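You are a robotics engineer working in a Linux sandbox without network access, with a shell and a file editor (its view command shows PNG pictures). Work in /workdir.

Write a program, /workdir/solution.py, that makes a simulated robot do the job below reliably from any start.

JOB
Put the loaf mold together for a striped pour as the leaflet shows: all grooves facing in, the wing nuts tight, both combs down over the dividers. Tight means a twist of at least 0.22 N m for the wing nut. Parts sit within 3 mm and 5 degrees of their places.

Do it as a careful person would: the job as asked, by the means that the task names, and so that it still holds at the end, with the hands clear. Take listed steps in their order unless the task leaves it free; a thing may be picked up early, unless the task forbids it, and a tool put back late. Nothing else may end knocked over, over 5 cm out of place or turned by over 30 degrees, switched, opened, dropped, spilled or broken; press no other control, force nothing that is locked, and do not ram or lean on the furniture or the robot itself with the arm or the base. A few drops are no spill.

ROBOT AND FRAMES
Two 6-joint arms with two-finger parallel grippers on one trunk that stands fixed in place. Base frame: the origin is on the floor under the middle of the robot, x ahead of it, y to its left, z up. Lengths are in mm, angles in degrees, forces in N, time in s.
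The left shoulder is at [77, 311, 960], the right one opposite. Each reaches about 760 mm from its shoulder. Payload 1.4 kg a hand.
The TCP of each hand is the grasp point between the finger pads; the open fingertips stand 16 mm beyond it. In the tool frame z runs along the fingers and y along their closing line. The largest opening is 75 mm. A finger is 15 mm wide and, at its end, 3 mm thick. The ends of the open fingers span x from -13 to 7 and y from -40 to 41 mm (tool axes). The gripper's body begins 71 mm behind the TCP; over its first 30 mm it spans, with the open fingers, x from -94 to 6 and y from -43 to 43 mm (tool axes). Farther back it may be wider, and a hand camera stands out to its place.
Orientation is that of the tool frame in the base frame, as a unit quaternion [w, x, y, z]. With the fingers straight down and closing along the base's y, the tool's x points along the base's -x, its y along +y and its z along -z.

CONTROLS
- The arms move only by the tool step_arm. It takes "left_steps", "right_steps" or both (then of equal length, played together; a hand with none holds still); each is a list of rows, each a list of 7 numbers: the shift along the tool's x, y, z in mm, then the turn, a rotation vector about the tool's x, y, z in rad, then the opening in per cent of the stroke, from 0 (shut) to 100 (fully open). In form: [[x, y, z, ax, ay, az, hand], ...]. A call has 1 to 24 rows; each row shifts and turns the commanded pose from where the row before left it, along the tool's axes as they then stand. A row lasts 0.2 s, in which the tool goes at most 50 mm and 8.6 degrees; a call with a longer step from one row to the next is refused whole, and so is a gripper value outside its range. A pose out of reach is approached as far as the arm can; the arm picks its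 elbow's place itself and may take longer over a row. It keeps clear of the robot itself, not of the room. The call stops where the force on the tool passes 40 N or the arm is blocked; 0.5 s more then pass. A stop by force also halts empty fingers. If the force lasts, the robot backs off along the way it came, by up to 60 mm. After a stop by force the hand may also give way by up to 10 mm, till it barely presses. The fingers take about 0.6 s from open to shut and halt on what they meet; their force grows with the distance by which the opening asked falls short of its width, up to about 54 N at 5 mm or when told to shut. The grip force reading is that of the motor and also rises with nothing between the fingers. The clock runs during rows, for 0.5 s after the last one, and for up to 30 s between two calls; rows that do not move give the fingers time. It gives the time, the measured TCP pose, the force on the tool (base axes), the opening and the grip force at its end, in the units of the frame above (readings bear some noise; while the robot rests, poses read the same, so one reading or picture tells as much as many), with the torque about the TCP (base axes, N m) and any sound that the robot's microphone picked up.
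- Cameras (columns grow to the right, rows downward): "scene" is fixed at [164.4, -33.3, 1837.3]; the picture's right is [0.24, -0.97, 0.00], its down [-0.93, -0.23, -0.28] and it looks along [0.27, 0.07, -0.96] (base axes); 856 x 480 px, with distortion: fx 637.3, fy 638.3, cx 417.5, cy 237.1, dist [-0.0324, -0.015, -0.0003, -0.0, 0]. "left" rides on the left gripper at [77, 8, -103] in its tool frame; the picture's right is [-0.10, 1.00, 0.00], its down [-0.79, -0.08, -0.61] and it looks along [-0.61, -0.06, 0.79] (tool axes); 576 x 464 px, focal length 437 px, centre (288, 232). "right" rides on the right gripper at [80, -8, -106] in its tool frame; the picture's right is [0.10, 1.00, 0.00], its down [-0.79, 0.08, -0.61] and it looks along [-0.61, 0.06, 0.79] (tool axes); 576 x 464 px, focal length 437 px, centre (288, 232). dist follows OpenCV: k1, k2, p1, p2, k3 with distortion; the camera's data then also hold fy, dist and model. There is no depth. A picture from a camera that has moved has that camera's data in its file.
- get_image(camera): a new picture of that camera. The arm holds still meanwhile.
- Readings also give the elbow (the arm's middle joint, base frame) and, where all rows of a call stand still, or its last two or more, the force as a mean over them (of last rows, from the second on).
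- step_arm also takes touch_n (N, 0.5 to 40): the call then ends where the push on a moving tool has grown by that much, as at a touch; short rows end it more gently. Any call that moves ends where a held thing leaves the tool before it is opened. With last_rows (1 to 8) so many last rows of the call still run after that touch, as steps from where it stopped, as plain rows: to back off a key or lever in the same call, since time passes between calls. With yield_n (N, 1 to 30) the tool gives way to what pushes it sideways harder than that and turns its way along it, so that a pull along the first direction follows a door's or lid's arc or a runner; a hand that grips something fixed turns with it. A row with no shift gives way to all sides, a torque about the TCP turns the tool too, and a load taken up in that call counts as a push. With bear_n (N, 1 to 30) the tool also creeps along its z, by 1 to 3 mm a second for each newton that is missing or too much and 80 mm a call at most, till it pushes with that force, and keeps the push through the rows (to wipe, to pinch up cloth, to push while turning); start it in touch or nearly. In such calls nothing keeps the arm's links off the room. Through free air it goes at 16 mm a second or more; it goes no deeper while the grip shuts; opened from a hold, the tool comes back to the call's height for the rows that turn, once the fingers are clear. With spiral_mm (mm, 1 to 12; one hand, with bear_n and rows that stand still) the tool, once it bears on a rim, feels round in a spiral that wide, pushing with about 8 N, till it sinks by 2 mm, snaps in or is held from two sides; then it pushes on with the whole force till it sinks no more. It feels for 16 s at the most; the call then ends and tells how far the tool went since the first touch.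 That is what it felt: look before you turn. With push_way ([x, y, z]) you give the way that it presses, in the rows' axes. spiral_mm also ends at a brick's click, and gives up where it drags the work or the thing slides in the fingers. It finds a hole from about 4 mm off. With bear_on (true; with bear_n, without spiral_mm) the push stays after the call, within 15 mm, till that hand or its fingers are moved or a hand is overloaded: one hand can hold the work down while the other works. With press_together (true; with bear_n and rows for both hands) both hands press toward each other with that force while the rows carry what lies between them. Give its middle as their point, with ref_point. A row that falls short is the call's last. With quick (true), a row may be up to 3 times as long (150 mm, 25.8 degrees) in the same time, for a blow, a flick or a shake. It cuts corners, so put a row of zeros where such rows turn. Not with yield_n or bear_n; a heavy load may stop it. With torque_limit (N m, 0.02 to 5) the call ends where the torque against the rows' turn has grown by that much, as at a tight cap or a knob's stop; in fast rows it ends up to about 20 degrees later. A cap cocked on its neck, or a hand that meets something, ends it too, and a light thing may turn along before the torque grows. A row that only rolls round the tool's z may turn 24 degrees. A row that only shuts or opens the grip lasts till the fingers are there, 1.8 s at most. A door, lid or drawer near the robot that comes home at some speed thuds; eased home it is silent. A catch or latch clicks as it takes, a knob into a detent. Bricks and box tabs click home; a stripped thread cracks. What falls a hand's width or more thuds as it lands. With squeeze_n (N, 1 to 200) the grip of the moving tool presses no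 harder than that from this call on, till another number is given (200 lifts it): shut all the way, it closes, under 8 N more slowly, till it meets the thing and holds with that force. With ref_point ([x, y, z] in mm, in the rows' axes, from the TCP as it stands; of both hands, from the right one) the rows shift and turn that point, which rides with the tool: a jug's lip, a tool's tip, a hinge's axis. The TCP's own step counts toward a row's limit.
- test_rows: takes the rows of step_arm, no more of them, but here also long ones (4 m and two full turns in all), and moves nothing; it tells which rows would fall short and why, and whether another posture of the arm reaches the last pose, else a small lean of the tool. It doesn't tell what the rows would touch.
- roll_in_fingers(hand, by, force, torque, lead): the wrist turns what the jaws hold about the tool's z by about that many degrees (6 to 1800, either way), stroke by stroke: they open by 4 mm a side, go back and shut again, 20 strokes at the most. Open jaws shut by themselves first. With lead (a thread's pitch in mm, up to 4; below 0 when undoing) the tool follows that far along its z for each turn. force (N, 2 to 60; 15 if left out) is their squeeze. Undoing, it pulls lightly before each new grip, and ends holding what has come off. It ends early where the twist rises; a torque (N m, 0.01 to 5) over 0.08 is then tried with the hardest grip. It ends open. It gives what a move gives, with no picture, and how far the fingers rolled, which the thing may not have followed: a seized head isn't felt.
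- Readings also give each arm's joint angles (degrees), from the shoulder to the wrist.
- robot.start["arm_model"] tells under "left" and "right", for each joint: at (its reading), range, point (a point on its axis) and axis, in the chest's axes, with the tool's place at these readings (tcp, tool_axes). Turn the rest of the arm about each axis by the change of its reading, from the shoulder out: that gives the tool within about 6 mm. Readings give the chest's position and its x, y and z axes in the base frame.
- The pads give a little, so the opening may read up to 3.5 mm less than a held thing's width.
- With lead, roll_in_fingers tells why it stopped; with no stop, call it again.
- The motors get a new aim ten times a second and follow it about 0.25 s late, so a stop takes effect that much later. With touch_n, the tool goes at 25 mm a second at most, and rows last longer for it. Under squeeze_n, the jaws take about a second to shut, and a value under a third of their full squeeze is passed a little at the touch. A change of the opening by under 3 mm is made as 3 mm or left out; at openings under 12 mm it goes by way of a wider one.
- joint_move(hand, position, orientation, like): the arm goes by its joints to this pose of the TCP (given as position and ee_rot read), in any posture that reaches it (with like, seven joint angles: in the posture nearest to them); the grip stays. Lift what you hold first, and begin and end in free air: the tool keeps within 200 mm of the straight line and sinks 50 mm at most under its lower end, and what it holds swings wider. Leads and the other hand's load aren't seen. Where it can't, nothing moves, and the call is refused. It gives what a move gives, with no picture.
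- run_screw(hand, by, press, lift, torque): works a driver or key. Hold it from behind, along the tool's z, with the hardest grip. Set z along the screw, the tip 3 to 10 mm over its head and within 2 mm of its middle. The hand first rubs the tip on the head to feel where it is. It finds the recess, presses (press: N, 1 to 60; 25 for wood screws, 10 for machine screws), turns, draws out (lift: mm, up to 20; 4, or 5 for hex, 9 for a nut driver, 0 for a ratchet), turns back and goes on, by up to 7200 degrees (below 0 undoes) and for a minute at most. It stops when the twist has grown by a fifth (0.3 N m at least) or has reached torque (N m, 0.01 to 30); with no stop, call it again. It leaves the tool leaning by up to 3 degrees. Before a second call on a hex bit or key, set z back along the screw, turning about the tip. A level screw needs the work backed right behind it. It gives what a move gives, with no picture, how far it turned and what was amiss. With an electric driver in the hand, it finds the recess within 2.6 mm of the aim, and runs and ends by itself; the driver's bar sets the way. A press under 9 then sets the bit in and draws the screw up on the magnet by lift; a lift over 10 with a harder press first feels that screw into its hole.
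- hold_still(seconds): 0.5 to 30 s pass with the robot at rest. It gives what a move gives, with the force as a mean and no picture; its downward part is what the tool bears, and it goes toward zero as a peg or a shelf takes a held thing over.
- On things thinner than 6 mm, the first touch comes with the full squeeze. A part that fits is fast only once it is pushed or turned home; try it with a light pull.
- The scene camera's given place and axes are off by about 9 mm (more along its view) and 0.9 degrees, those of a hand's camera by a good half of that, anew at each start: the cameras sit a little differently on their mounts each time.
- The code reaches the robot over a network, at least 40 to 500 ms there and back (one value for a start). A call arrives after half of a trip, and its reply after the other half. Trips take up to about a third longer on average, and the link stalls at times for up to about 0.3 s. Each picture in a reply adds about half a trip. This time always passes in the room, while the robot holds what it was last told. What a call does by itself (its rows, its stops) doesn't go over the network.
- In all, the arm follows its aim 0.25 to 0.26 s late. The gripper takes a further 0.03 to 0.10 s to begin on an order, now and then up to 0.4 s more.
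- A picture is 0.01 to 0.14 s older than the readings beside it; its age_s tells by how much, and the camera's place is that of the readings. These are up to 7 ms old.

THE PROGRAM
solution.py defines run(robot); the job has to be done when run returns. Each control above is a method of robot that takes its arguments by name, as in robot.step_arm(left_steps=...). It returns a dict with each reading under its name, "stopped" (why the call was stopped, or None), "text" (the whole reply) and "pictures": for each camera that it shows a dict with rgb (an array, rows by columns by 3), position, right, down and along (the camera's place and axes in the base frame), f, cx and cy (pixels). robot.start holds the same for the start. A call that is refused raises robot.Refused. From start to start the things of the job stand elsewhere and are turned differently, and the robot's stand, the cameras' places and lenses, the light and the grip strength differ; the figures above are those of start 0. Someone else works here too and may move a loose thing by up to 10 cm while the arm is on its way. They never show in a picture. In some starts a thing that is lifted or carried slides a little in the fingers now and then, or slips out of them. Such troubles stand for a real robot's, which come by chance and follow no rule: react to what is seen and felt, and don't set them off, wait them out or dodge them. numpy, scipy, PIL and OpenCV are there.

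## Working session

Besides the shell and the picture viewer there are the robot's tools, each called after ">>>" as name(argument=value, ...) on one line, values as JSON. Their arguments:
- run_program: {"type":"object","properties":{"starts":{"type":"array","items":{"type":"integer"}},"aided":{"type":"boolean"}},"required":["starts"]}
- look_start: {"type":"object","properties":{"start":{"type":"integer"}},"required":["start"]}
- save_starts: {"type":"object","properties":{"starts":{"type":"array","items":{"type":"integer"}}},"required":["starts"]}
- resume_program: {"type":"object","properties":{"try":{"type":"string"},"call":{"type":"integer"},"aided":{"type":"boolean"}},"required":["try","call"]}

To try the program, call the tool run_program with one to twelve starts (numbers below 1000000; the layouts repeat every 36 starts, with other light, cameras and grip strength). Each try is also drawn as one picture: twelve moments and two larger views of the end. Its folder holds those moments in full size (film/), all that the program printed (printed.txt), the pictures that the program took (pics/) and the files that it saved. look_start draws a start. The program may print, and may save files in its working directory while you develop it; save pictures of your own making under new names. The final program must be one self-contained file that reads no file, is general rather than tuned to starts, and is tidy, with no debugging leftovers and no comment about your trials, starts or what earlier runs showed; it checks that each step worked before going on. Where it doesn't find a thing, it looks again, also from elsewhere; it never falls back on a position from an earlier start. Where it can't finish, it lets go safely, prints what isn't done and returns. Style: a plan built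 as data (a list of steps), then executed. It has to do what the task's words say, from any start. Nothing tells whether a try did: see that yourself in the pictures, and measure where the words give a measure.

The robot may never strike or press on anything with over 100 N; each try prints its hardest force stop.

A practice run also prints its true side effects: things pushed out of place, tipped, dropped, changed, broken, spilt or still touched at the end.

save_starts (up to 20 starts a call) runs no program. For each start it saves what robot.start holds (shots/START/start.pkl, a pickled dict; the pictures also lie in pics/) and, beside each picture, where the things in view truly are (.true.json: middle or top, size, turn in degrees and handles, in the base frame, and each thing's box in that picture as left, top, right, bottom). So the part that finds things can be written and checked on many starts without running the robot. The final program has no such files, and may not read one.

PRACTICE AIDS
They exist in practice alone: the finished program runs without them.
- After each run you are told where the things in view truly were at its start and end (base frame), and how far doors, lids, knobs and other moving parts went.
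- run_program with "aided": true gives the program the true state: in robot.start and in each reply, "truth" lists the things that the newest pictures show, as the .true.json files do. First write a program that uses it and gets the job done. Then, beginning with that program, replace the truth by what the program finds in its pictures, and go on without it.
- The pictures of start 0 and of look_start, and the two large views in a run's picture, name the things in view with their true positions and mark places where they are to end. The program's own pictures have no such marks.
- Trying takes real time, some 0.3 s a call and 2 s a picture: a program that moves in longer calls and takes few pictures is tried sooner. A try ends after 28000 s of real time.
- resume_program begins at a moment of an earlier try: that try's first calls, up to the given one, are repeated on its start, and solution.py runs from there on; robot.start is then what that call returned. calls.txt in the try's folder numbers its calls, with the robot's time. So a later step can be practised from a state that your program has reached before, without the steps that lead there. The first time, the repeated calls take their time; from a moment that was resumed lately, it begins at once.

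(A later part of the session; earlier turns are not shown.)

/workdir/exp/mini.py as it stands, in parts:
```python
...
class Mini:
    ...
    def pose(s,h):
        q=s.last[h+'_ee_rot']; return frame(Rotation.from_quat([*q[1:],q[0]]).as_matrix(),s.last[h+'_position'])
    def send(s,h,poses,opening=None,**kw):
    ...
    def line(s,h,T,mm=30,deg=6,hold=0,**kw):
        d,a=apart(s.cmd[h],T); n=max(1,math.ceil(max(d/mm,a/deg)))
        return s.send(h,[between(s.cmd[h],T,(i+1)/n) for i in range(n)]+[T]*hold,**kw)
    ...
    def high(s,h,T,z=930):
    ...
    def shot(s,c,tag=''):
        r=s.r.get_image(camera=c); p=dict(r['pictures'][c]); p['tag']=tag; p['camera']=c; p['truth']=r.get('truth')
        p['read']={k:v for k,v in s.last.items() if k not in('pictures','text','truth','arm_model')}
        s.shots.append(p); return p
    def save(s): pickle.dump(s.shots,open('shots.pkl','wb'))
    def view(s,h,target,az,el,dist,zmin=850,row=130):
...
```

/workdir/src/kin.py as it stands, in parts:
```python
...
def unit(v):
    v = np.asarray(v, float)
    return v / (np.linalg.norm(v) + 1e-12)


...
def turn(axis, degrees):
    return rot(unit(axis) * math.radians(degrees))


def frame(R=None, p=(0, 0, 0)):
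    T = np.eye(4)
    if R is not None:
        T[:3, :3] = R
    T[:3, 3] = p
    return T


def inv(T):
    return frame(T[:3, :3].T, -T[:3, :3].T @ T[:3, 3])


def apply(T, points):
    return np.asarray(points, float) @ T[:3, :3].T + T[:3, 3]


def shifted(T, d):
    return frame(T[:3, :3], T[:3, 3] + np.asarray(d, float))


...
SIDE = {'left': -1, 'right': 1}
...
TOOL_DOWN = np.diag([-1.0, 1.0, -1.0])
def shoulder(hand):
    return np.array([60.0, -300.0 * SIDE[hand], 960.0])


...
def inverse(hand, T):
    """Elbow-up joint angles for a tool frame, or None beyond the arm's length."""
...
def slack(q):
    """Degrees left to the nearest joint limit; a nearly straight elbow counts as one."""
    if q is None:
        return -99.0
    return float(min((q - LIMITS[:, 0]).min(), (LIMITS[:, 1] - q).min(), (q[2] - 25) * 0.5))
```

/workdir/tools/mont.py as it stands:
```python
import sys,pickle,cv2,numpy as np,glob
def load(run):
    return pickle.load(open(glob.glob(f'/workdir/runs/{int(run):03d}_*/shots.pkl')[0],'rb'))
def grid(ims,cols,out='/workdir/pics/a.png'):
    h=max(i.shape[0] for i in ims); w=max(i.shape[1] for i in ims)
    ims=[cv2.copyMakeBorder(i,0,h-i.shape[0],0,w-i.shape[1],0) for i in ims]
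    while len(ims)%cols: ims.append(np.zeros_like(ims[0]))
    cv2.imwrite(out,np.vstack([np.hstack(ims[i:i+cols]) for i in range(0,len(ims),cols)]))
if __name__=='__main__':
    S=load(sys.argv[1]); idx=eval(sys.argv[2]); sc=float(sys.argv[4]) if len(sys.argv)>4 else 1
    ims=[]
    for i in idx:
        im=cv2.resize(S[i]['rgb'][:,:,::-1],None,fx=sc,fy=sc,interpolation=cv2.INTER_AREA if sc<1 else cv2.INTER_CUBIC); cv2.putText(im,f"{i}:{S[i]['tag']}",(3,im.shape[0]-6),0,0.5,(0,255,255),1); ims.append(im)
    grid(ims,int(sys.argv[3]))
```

View /workdir/pics/a.png

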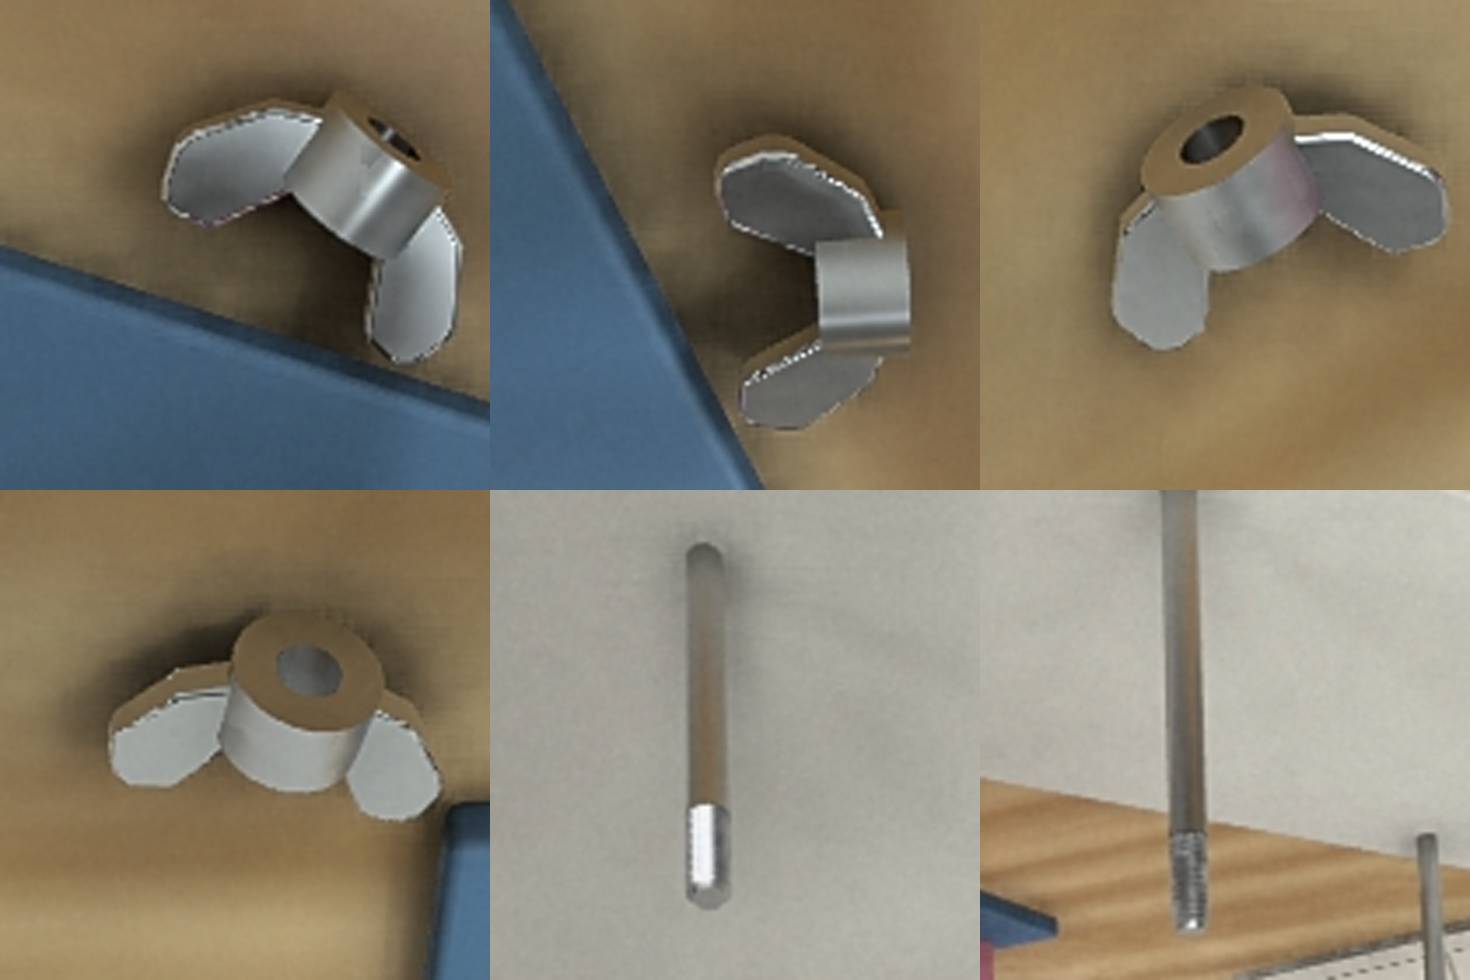

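```bash
cd /workdir
cat > exp/fit0.py <<'E'
# throwaway: dimension calibration by edge fitting
exec(open('/workdir/src/kin.py').read())
import sys,pickle; sys.path.insert(0,'/workdir/tools')
from mont import load,grid
from scipy.optimize import least_squares
from scipy import ndimage
np.set_printoptions(precision=2,suppress=True,linewidth=200)
def carve(lo,hi,cuts):
    g=[sorted({lo[k],hi[k]}|{min(max(c[j][k],lo[k]),hi[k]) for c in cuts for j in (0,1)}) for k in range(3)]
    mid=[(np.array(a[1:])+a[:-1])/2 for a in g]
    P=np.stack(np.meshgrid(*mid,indexing='ij'),-1); S=np.ones(P.shape[:3],bool)
    for a,b in cuts: S&=~((P>a)&(P<b)).all(-1)
    boxes=[([g[0][i],g[1][j],g[2][k]],[g[0][i+1],g[1][j+1],g[2][k+1]]) for i,j,k in np.argwhere(S)]
    S=np.pad(S,1); E=[]
    for k in range(3):
        a,b=(k+1)%3,(k+2)%3; M=np.transpose(S,(k,a,b)).astype(int)
        n=M[1:-1,:-1,:-1]+M[1:-1,1:,:-1]+M[1:-1,:-1,1:]+M[1:-1,1:,1:]
        for i,j,l in np.argwhere(n==1):
            p=np.zeros((2,3)); p[:,k]=g[k][i:i+2]; p[:,a]=g[a][j]; p[:,b]=g[b][l]; E.append(p)
    return np.array(boxes,float),np.array(E)
def circle(c,r,n=16):
    a=np.arange(n+1)*2*np.pi/n; p=np.column_stack([np.cos(a)*r,np.sin(a)*r,0*a])+c
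    return np.stack([p[:-1],p[1:]],1)
D=dict(wl=125,wt=11,gx=106,gw=7,gd=8,nx=33,nw=5,nd=8,sx=75,hr=3.8,pl=55.5,pt=6,py=24,pw=2.5,pd=5,bl=135,bw=80,bh=12,sy=59,sr=2.8,cl=72,ct=4,cy=24,cw=2.5,cd=23,dl=104.5,dt=1.5,rl=140,rw=120)
def shapes(d):
    S={}
    b,e=carve([-d['wl'],-d['wt'],0],[d['wl'],d['wt'],70],[([s*d['gx']-d['gw'],-99,-99],[s*d['gx']+d['gw'],-11+d['gd'],99]) for s in(-1,1)]+[([s*d['nx']-d['nw'],-99,70-d['nd']],[s*d['nx']+d['nw'],99,99]) for s in(-1,1)])
    S['wall']=b,np.concatenate([e]+[circle([s*d['sx'],0,70],d['hr']) for s in(-1,1)]),[]
    b,e=carve([-d['pt'],-d['pl'],0],[d['pt'],d['pl'],70],[([-99,s*d['py']-d['pw'],-99],[-6+d['pd'],s*d['py']+d['pw'],99]) for s in(-1,0,1)]); S['plate']=b,e,[]
    b,e=carve([-d['bl'],-d['bw'],0],[d['bl'],d['bw'],d['bh']],[]); S['base']=b,e,[([i*d['sx'],j*d['sy'],d['bh']],[i*d['sx'],j*d['sy'],98],d['sr']) for i in(-1,1) for j in(-1,1)]
    b,e=carve([-d['ct'],-d['cl'],0],[d['ct'],d['cl'],38],[([-99,s*d['cy']-d['cw'],-99],[99,s*d['cy']+d['cw'],d['cd']]) for s in(-1,0,1)]); S['comb']=b,e,[]
    S['divider']=*carve([-d['dl'],-d['dt'],0],[d['dl'],d['dt'],85],[]),[]
    S['board']=*carve([-d['rw'],-d['rl'],0],[d['rw'],d['rl'],8],[]),[]
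    return S
def segs(sh,T,C):
    e=[sh[1]]; c=apply(inv(T),C[:3,3])
    for a,b,r in sh[2]:
        n=unit(np.cross(Z,c-a))*r; e.append(np.array([[a+n,b+n],[a-n,b-n]]))
    return np.concatenate(e)
def proj(C,P): Q=apply(inv(C),P); return Q[...,:2]/Q[...,2:]*436.6+[CX,CY]
CX,CY=287.5,231.5
def hidden(P,c,objs,S):
    h=np.zeros(len(P),bool)
    for k,T in objs:
        Ti=inv(T); p=apply(Ti,P); d=apply(Ti,c)-p; d/=np.linalg.norm(d,axis=1)[:,None]; d[np.abs(d)<1e-9]=1e-9
        B=S[k][0]; t0=(B[None,:,0]-p[:,None])/d[:,None]; t1=(B[None,:,1]-p[:,None])/d[:,None]
        a=np.minimum(t0,t1).max(-1); b=np.maximum(t0,t1).min(-1); h|=(b>np.maximum(a,0)+0.3).any(1)
    return h
def draw(im,C,objs,S,sc=2):
    im=cv2.resize(im[:,:,::-1],None,fx=sc,fy=sc,interpolation=cv2.INTER_CUBIC)
    for k,T in objs:
        e=apply(T,segs(S[k],T,C)); P=np.concatenate([np.linspace(a,b,2+int(np.linalg.norm(a-b)/2)) for a,b in e])
        P=P[apply(inv(C),P)[:,2]>30]; P=P[~hidden(P,C[:3,3],objs,S)]
        for u in (proj(C,P)+.5)*sc-.5:
            if 0<=u[0]<im.shape[1]-1 and 0<=u[1]<im.shape[0]-1: im[int(u[1]+.5),int(u[0]+.5)]=(0,0,255)
    return im
def camof(p): return frame(np.column_stack([p['right'],p['down'],p['along']]),p['position'])
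def objsof(truth):
    o=[]
    for t in truth:
        k=t['name'].split()[-1]
        if k in('nut','leaflet'): continue
        o.append((k,frame(turn(Z,t['yaw']),[*t['centre'][:2],t['foot_top_z'][0]])))
    return o
if __name__=='__main__':
    import json
    objs=objsof(json.load(open('/workdir/shots/0/pics/000_scene.true.json'))['things'])
    SH=load(4); S=shapes(D)
    grid([draw(SH[i]['rgb'],camof(SH[i]),objs,S,1) for i in (0,3,9,12,20,22)],3)
E
python3 exp/fit0.py
```

```text
(no output)
```

View /workdir/pics/a.png

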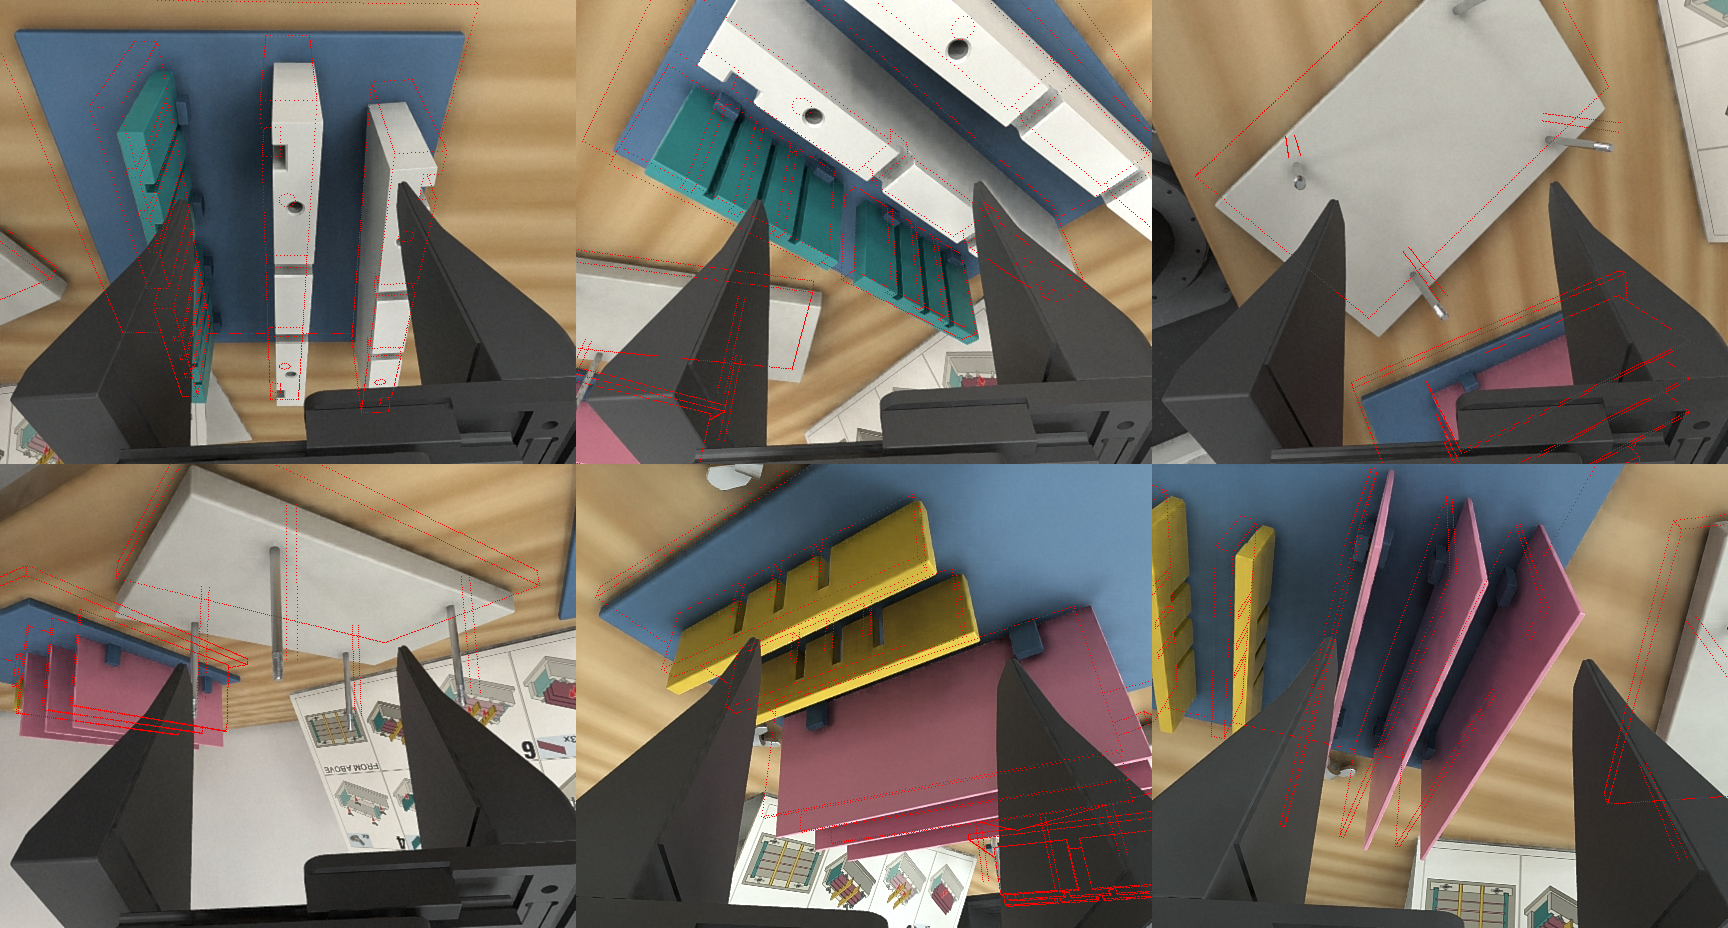

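```bash
cd /workdir; python3 - <<'E'
import sys; sys.path.insert(0,'tools')
from mont import *
ims=[]
for s in range(0,36):
    for h in (['left','right'] if s<15 else []):
        im=cv2.resize(cv2.imread(f'shots/{s}/pics/000_{h}.png'),(288,232),interpolation=cv2.INTER_AREA); cv2.putText(im,str(s),(3,225),0,0.5,(0,255,255),1); ims.append(im)
grid(ims,6)
# log chroma histogram
H=np.zeros((400,400))
for s in range(36):
    for h in ('left','right','scene'):
        im=cv2.GaussianBlur(cv2.imread(f'shots/{s}/pics/000_{h}.png'),(5,5),1).reshape(-1,3).astype(float)+8
        im=im[im.max(1)>50]
        a=np.log(im[:,2]/im[:,1]); b=np.log(im[:,0]/im[:,1])
        H+=np.histogram2d(b,a,400,[[-2,1],[-2,1]])[0]
H=(np.log1p(H)/np.log1p(H.max())*255).astype(np.uint8)[::-1]
H=cv2.applyColorMap(cv2.resize(H,(600,600)),cv2.COLORMAP_TURBO)
for v in np.arange(-2,1,0.5):
    p=int((v+2)*200); cv2.line(H,(p,0),(p,599),(255,255,255),1); cv2.line(H,(0,599-p),(599,599-p),(255,255,255),1)
cv2.imwrite('pics/b.png',H)
E
```

```text
(no output)
```

View /workdir/pics/a.png

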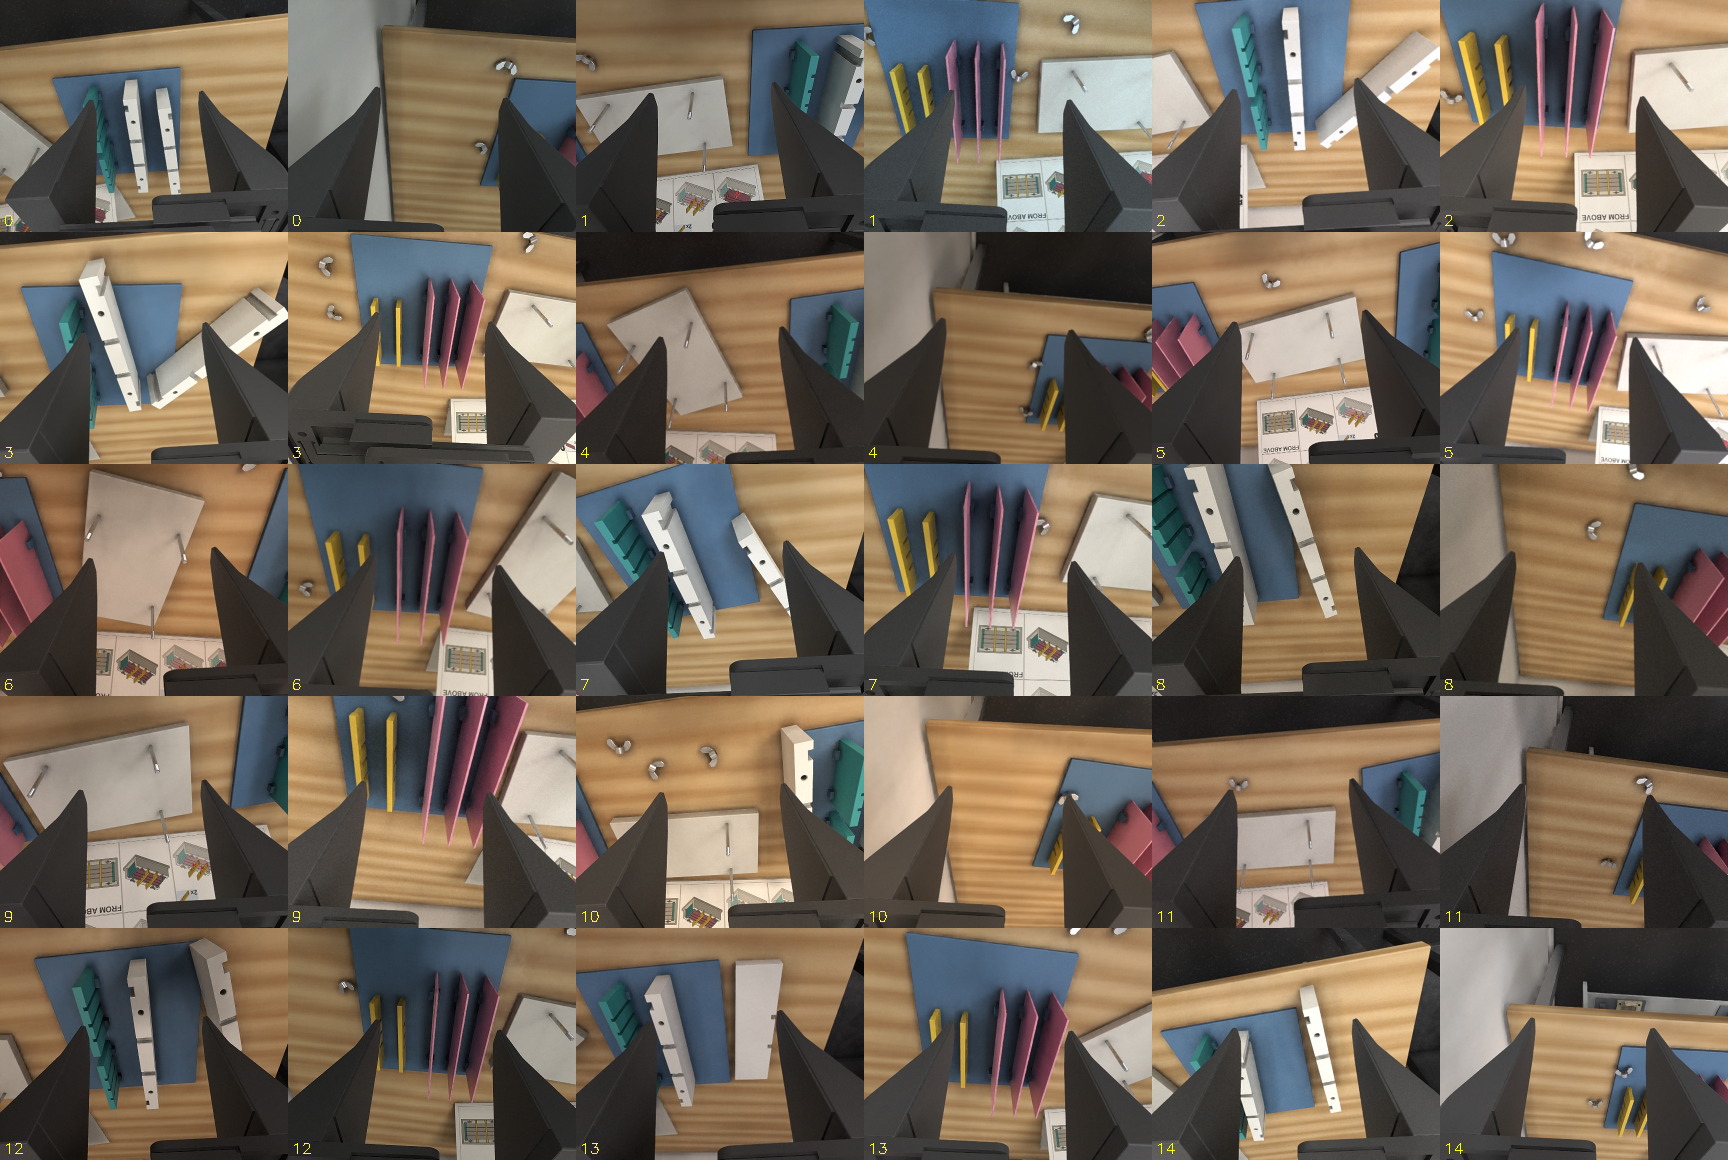

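View /workdir/pics/b.png

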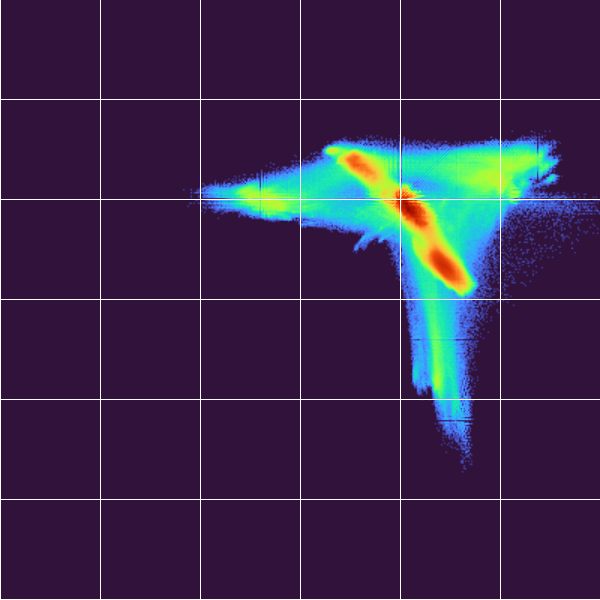

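```bash
cd /workdir; cat > exp/e3.py <<'E'
def run(robot):
    m=Mini(robot); rng=np.random.default_rng(1)
    home={h:m.pose(h) for h in SIDE}
    tr={t['name']:t for t in robot.start['truth']}
    for h in SIDE:
        for o in (100,80,60,40,20,0,100):
            m.send(h,[m.cmd[h]]*3,o); m.shot(h,f'open{o}'); print(h,o,m.last[h+'_finger_gap'],m.last[h+'_grasp_force'])
    for h in SIDE:
        n=0
        tg=[tr['mold base']['centre'],tr['mold wall board' if h=='left' else 'mold divider board']['centre']]
        while n<22:
            t=np.array(tg[n%2])+[*rng.uniform(-60,60,2),0]
            T=m.view(h,t,rng.uniform(-100,100),rng.uniform(35,88),rng.uniform(220,380),zmin=865,row=170)
            if T is None or T[0,3]>tg[1][0]+60: continue
            m.high(h,T); m.shot(h,'cal'); n+=1
        m.high(h,home[h])
    m.shot('scene','scene')
    # look at the left hand with the right camera
    for yaw in (0,-90,60):
        A=frame(turn(Z,yaw)@TOOL_DOWN,[330,100,900]); 
        if slack(inverse('left',A))<2: continue
        m.high('left',A)
        T=m.view('right',A[:3,3]+[0,0,50],70,15,330,zmin=850,row=170)
        if T is not None: m.high('right',T); m.shot('right',f'hand{yaw}')
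    m.high('right',home['right'])
    b=tr['mold base']; B=frame(turn(Z,b['yaw']),b['centre'])
    st=min([apply(B,[i*75,j*59,0]) for i in(-1,1) for j in(-1,1)],key=lambda p:np.linalg.norm(p-shoulder('left')))
    G=frame(TOOL_DOWN,[st[0]-6,st[1],812])
    m.high('left',shifted(G,[0,0,60])); m.line('left',G,10); m.shot('left','stud'); m.send('left',[G]*5,0); print(m.last['left_finger_gap'])
    for k in range(8):
        m.line('left',shifted(m.cmd['left'],[-8,8,0]),4); print(m.pose('left')[:3,3]-m.cmd['left'][:3,3],m.last['left_force'])
    m.shot('left','moved'); m.send('left',[m.cmd['left']]*4,60); m.line('left',shifted(m.cmd['left'],[0,0,90])); m.shot('scene')
    m.save()
E
cat src/kin.py exp/mini.py exp/e3.py > solution.py
```

```text
(no output)
```

>>> run_program(starts=[0,8], aided=true)

```text
start 0: the program ran to its end; ended at 327 s after 200 calls; force stops 0; side effects: none; picture: runs/005_start0/film.png
truly, at the start (base frame, mm): mold base middle [456.0, 103.0, 789.0], turned 27.0 degrees; long wall middle [508.0, 485.0, 783.0], turned -177.0 degrees; grooved end plate middle [547.0, 346.0, 783.0], turned -91.0 degrees; long wall middle [484.0, 420.0, 783.0], turned -1.0 degrees; grooved end plate middle [417.0, 349.0, 783.0], turned -91.0 degrees; divider middle [506.0, -113.0, 790.0], turned 0.0 degrees; divider middle [506.0, -153.0, 790.0], turned 0.0 degrees; divider middle [506.0, -193.0, 790.0], turned 0.0 degrees; spacer comb middle [521.0, -250.0, 767.0], turned -90.0 degrees; spacer comb middle [521.0, -295.0, 767.0], turned -90.0 degrees; wing nut middle [496.0, -351.0, 747.0], turned 34.0 degrees; wing nut middle [321.0, -348.0, 747.0], turned 76.0 degrees; wing nut middle [642.0, -183.0, 747.0], turned -111.0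 degrees; wing nut middle [324.0, -178.0, 747.0], turned 73.0 degrees; mold wall board middle [483.0, 392.0, 750.0], turned -91.0 degrees; mold divider board middle [481.0, -210.0, 754.0], turned -90.0 degrees
truly, at the end (base frame, mm): mold base middle [416.0, 133.0, 789.0], turned 11.0 degrees; long wall middle [508.0, 485.0, 783.0], turned -177.0 degrees; grooved end plate middle [547.0, 346.0, 783.0], turned -91.0 degrees; long wall middle [484.0, 420.0, 783.0], turned -1.0 degrees; grooved end plate middle [417.0, 349.0, 783.0], turned -91.0 degrees; divider middle [506.0, -113.0, 790.0], turned 0.0 degrees; divider middle [506.0, -153.0, 790.0], turned 0.0 degrees; divider middle [506.0, -193.0, 790.0], turned 0.0 degrees; spacer comb middle [521.0, -250.0, 767.0], turned -90.0 degrees; spacer comb middle [521.0, -295.0, 767.0], turned -90.0 degrees; wing nut middle [496.0, -351.0, 747.0], turned 34.0 degrees; wing nut middle [321.0, -348.0, 747.0], turned 76.0 degrees; wing nut middle [642.0, -183.0, 747.0], turned -111.0 degrees; wing nut middle [324.0, -178.0, 747.0], turned 73.0 degrees; mold wall board middle [483.0, 392.0, 750.0], turned -91.0 degrees; mold divider board middle [481.0, -210.0, 754.0], turned -90.0 degrees
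left 100 74.9 0.1
left 80 59.8 0.1
left 60 45.1 0.0
left 40 30.1 0.1
left 20 15.0 0.1
left 0 0.0 41.7
left 100 74.9 0.2
right 100 74.9 0.0
right 80 59.8 0.0
right 60 45.1 0.0
right 40 30.1 0.1
right 20 15.0 0.1
right 0 0.0 40.7
right 100 74.5 0.0
5.6
[ 6.7 -9.4  0.8] [2.1, -2.5, 0.6]
[ 12.1 -13.3   0.9] [2.2, -4.0, 0.6]
[ 15.6 -13.6   0.8] [1.2, -2.9, 0.6]
[ 19.  -13.3   0.8] [2.7, -3.3, 0.0]
[ 22.  -12.8   0.7] [3.5, -2.7, 1.1]
[ 25.1 -11.9   0.7] [3.3, -2.9, 1.6]
[ 28.  -12.3   0.9] [3.4, -2.9, 0.0]
[ 29.5 -11.5   0.6] [3.6, -2.6, 1.1]

start 8: the program ran to its end; ended at 302 s after 208 calls; force stops 0; side effects: none; picture: runs/005_start8/film.png
truly, at the start (base frame, mm): mold base middle [439.0, 12.0, 789.0], turned -83.0 degrees; long wall middle [384.0, 439.0, 780.0], turned -164.0 degrees; grooved end plate middle [449.0, 256.0, 783.0], turned -87.0 degrees; long wall middle [381.0, 326.0, 783.0], turned 3.0 degrees; grooved end plate middle [320.0, 250.0, 783.0], turned -87.0 degrees; divider middle [420.0, -210.0, 790.0], turned 0.0 degrees; divider middle [420.0, -250.0, 790.0], turned 0.0 degrees; divider middle [420.0, -290.0, 790.0], turned 0.0 degrees; spacer comb middle [435.0, -347.0, 767.0], turned -90.0 degrees; spacer comb middle [434.0, -392.0, 767.0], turned -90.0 degrees; wing nut middle [272.0, -79.0, 747.0], turned 137.0 degrees; wing nut middle [205.0, -440.0, 747.0], turned -155.0 degrees; wing nut middle [215.0, -221.0, 747.0], turned 67.0 degrees; wing nut middle [309.0, -484.0, 747.0], turned 174.0 degrees; mold wall board middle [382.0, 298.0, 750.0], turned -87.0 degrees; mold divider board middle [395.0, -307.0, 754.0], turned -90.0 degrees
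truly, at the end (base frame, mm): mold base middle [383.0, 38.0, 789.0], turned -97.0 degrees; long wall middle [385.0, 443.0, 780.0], turned -165.0 degrees; grooved end plate middle [448.0, 260.0, 783.0], turned -88.0 degrees; long wall middle [381.0, 331.0, 783.0], turned 2.0 degrees; grooved end plate middle [318.0, 256.0, 783.0], turned -88.0 degrees; divider middle [420.0, -210.0, 790.0], turned 0.0 degrees; divider middle [420.0, -250.0, 790.0], turned 0.0 degrees; divider middle [420.0, -290.0, 790.0], turned 0.0 degrees; spacer comb middle [435.0, -347.0, 767.0], turned -90.0 degrees; spacer comb middle [434.0, -392.0, 767.0], turned -90.0 degrees; wing nut middle [270.0, -77.0, 747.0], turned 137.0 degrees; wing nut middle [205.0, -440.0, 747.0], turned -155.0 degrees; wing nut middle [215.0, -221.0, 747.0], turned 67.0 degrees; wing nut middle [309.0, -484.0, 747.0], turned 174.0 degrees; mold wall board middle [381.0, 303.0, 750.0], turned -88.0 degrees; mold divider board middle [395.0, -307.0, 754.0], turned -90.0 degrees
left 100 75.0 0.1
left 80 60.1 0.0
left 60 44.9 0.0
left 40 30.0 0.1
left 20 15.0 0.0
left 0 0.0 46.1
left 100 74.9 0.1
right 100 75.0 0.1
right 80 60.1 0.1
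right 60 44.9 0.0
right 40 30.0 0.1
right 20 15.0 0.0
right 0 0.0 45.6
right 100 74.9 0.0
STOP right stopped in row 17 (right hand): the arm was blocked; the commanded pose is now the measured one
STOP right stopped in row 2 (right hand): the arm was blocked; the commanded pose is now the measured one
5.7
[ 1.9 -2.8 -4.1] [1.3, 0.3, -1.0]
[ 9.5 -9.3 -4.4] [3.1, -3.7, -0.8]
[ 13.5 -11.3  -5. ] [3.2, -3.8, -1.1]
[ 14.6 -11.   -5. ] [2.3, -3.7, 0.3]
[14.6 -9.2 -5.1] [3.4, -3.4, 0.0]
[ 16.4 -10.6  -5.3] [3.4, -4.4, -0.3]
[ 17.8 -12.3  -5.6] [3.9, -5.7, -1.9]
[ 19.9 -15.6  -5.3] [2.7, -5.0, 0.6]
```

```bash
cd /workdir
python3 - <<'E'
import re
s=open('/workdir/tools/mont.py').read()
s=s.replace("""    return pickle.load(open(glob.glob(f'/workdir/runs/{int(run):03d}_*/shots.pkl')[0],'rb'))""","""    return pickle.load(open(folder(run)+'/shots.pkl','rb'))
def folder(run):
    r=str(run).split('_')
    return sorted(glob.glob(f'/workdir/runs/{int(r[0]):03d}_'+('start'+r[1] if len(r)>1 else '*')))[0]""")
open('/workdir/tools/mont.py','w').write(s)
import sys; sys.path.insert(0,'tools')
from mont import *
S=load('5_0'); print([(i,s['tag']) for i,s in enumerate(S) if s['tag']!='cal'])
g=lambda im:(255*(im[:,:,::-1]/255.)**0.6).astype(np.uint8)
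ims=[g(S[i]['rgb']) for i in (0,2,4)]+[g(s['rgb']) for s in S if s['tag'].startswith('hand')]
grid(ims,3)
E
```

```text
[(0, 'open100'), (1, 'open80'), (2, 'open60'), (3, 'open40'), (4, 'open20'), (5, 'open0'), (6, 'open100'), (7, 'open100'), (8, 'open80'), (9, 'open60'), (10, 'open40'), (11, 'open20'), (12, 'open0'), (13, 'open100'), (58, 'scene'), (59, 'hand0'), (60, 'hand-90'), (61, 'hand60'), (62, 'stud'), (63, 'moved'), (64, '')]
```

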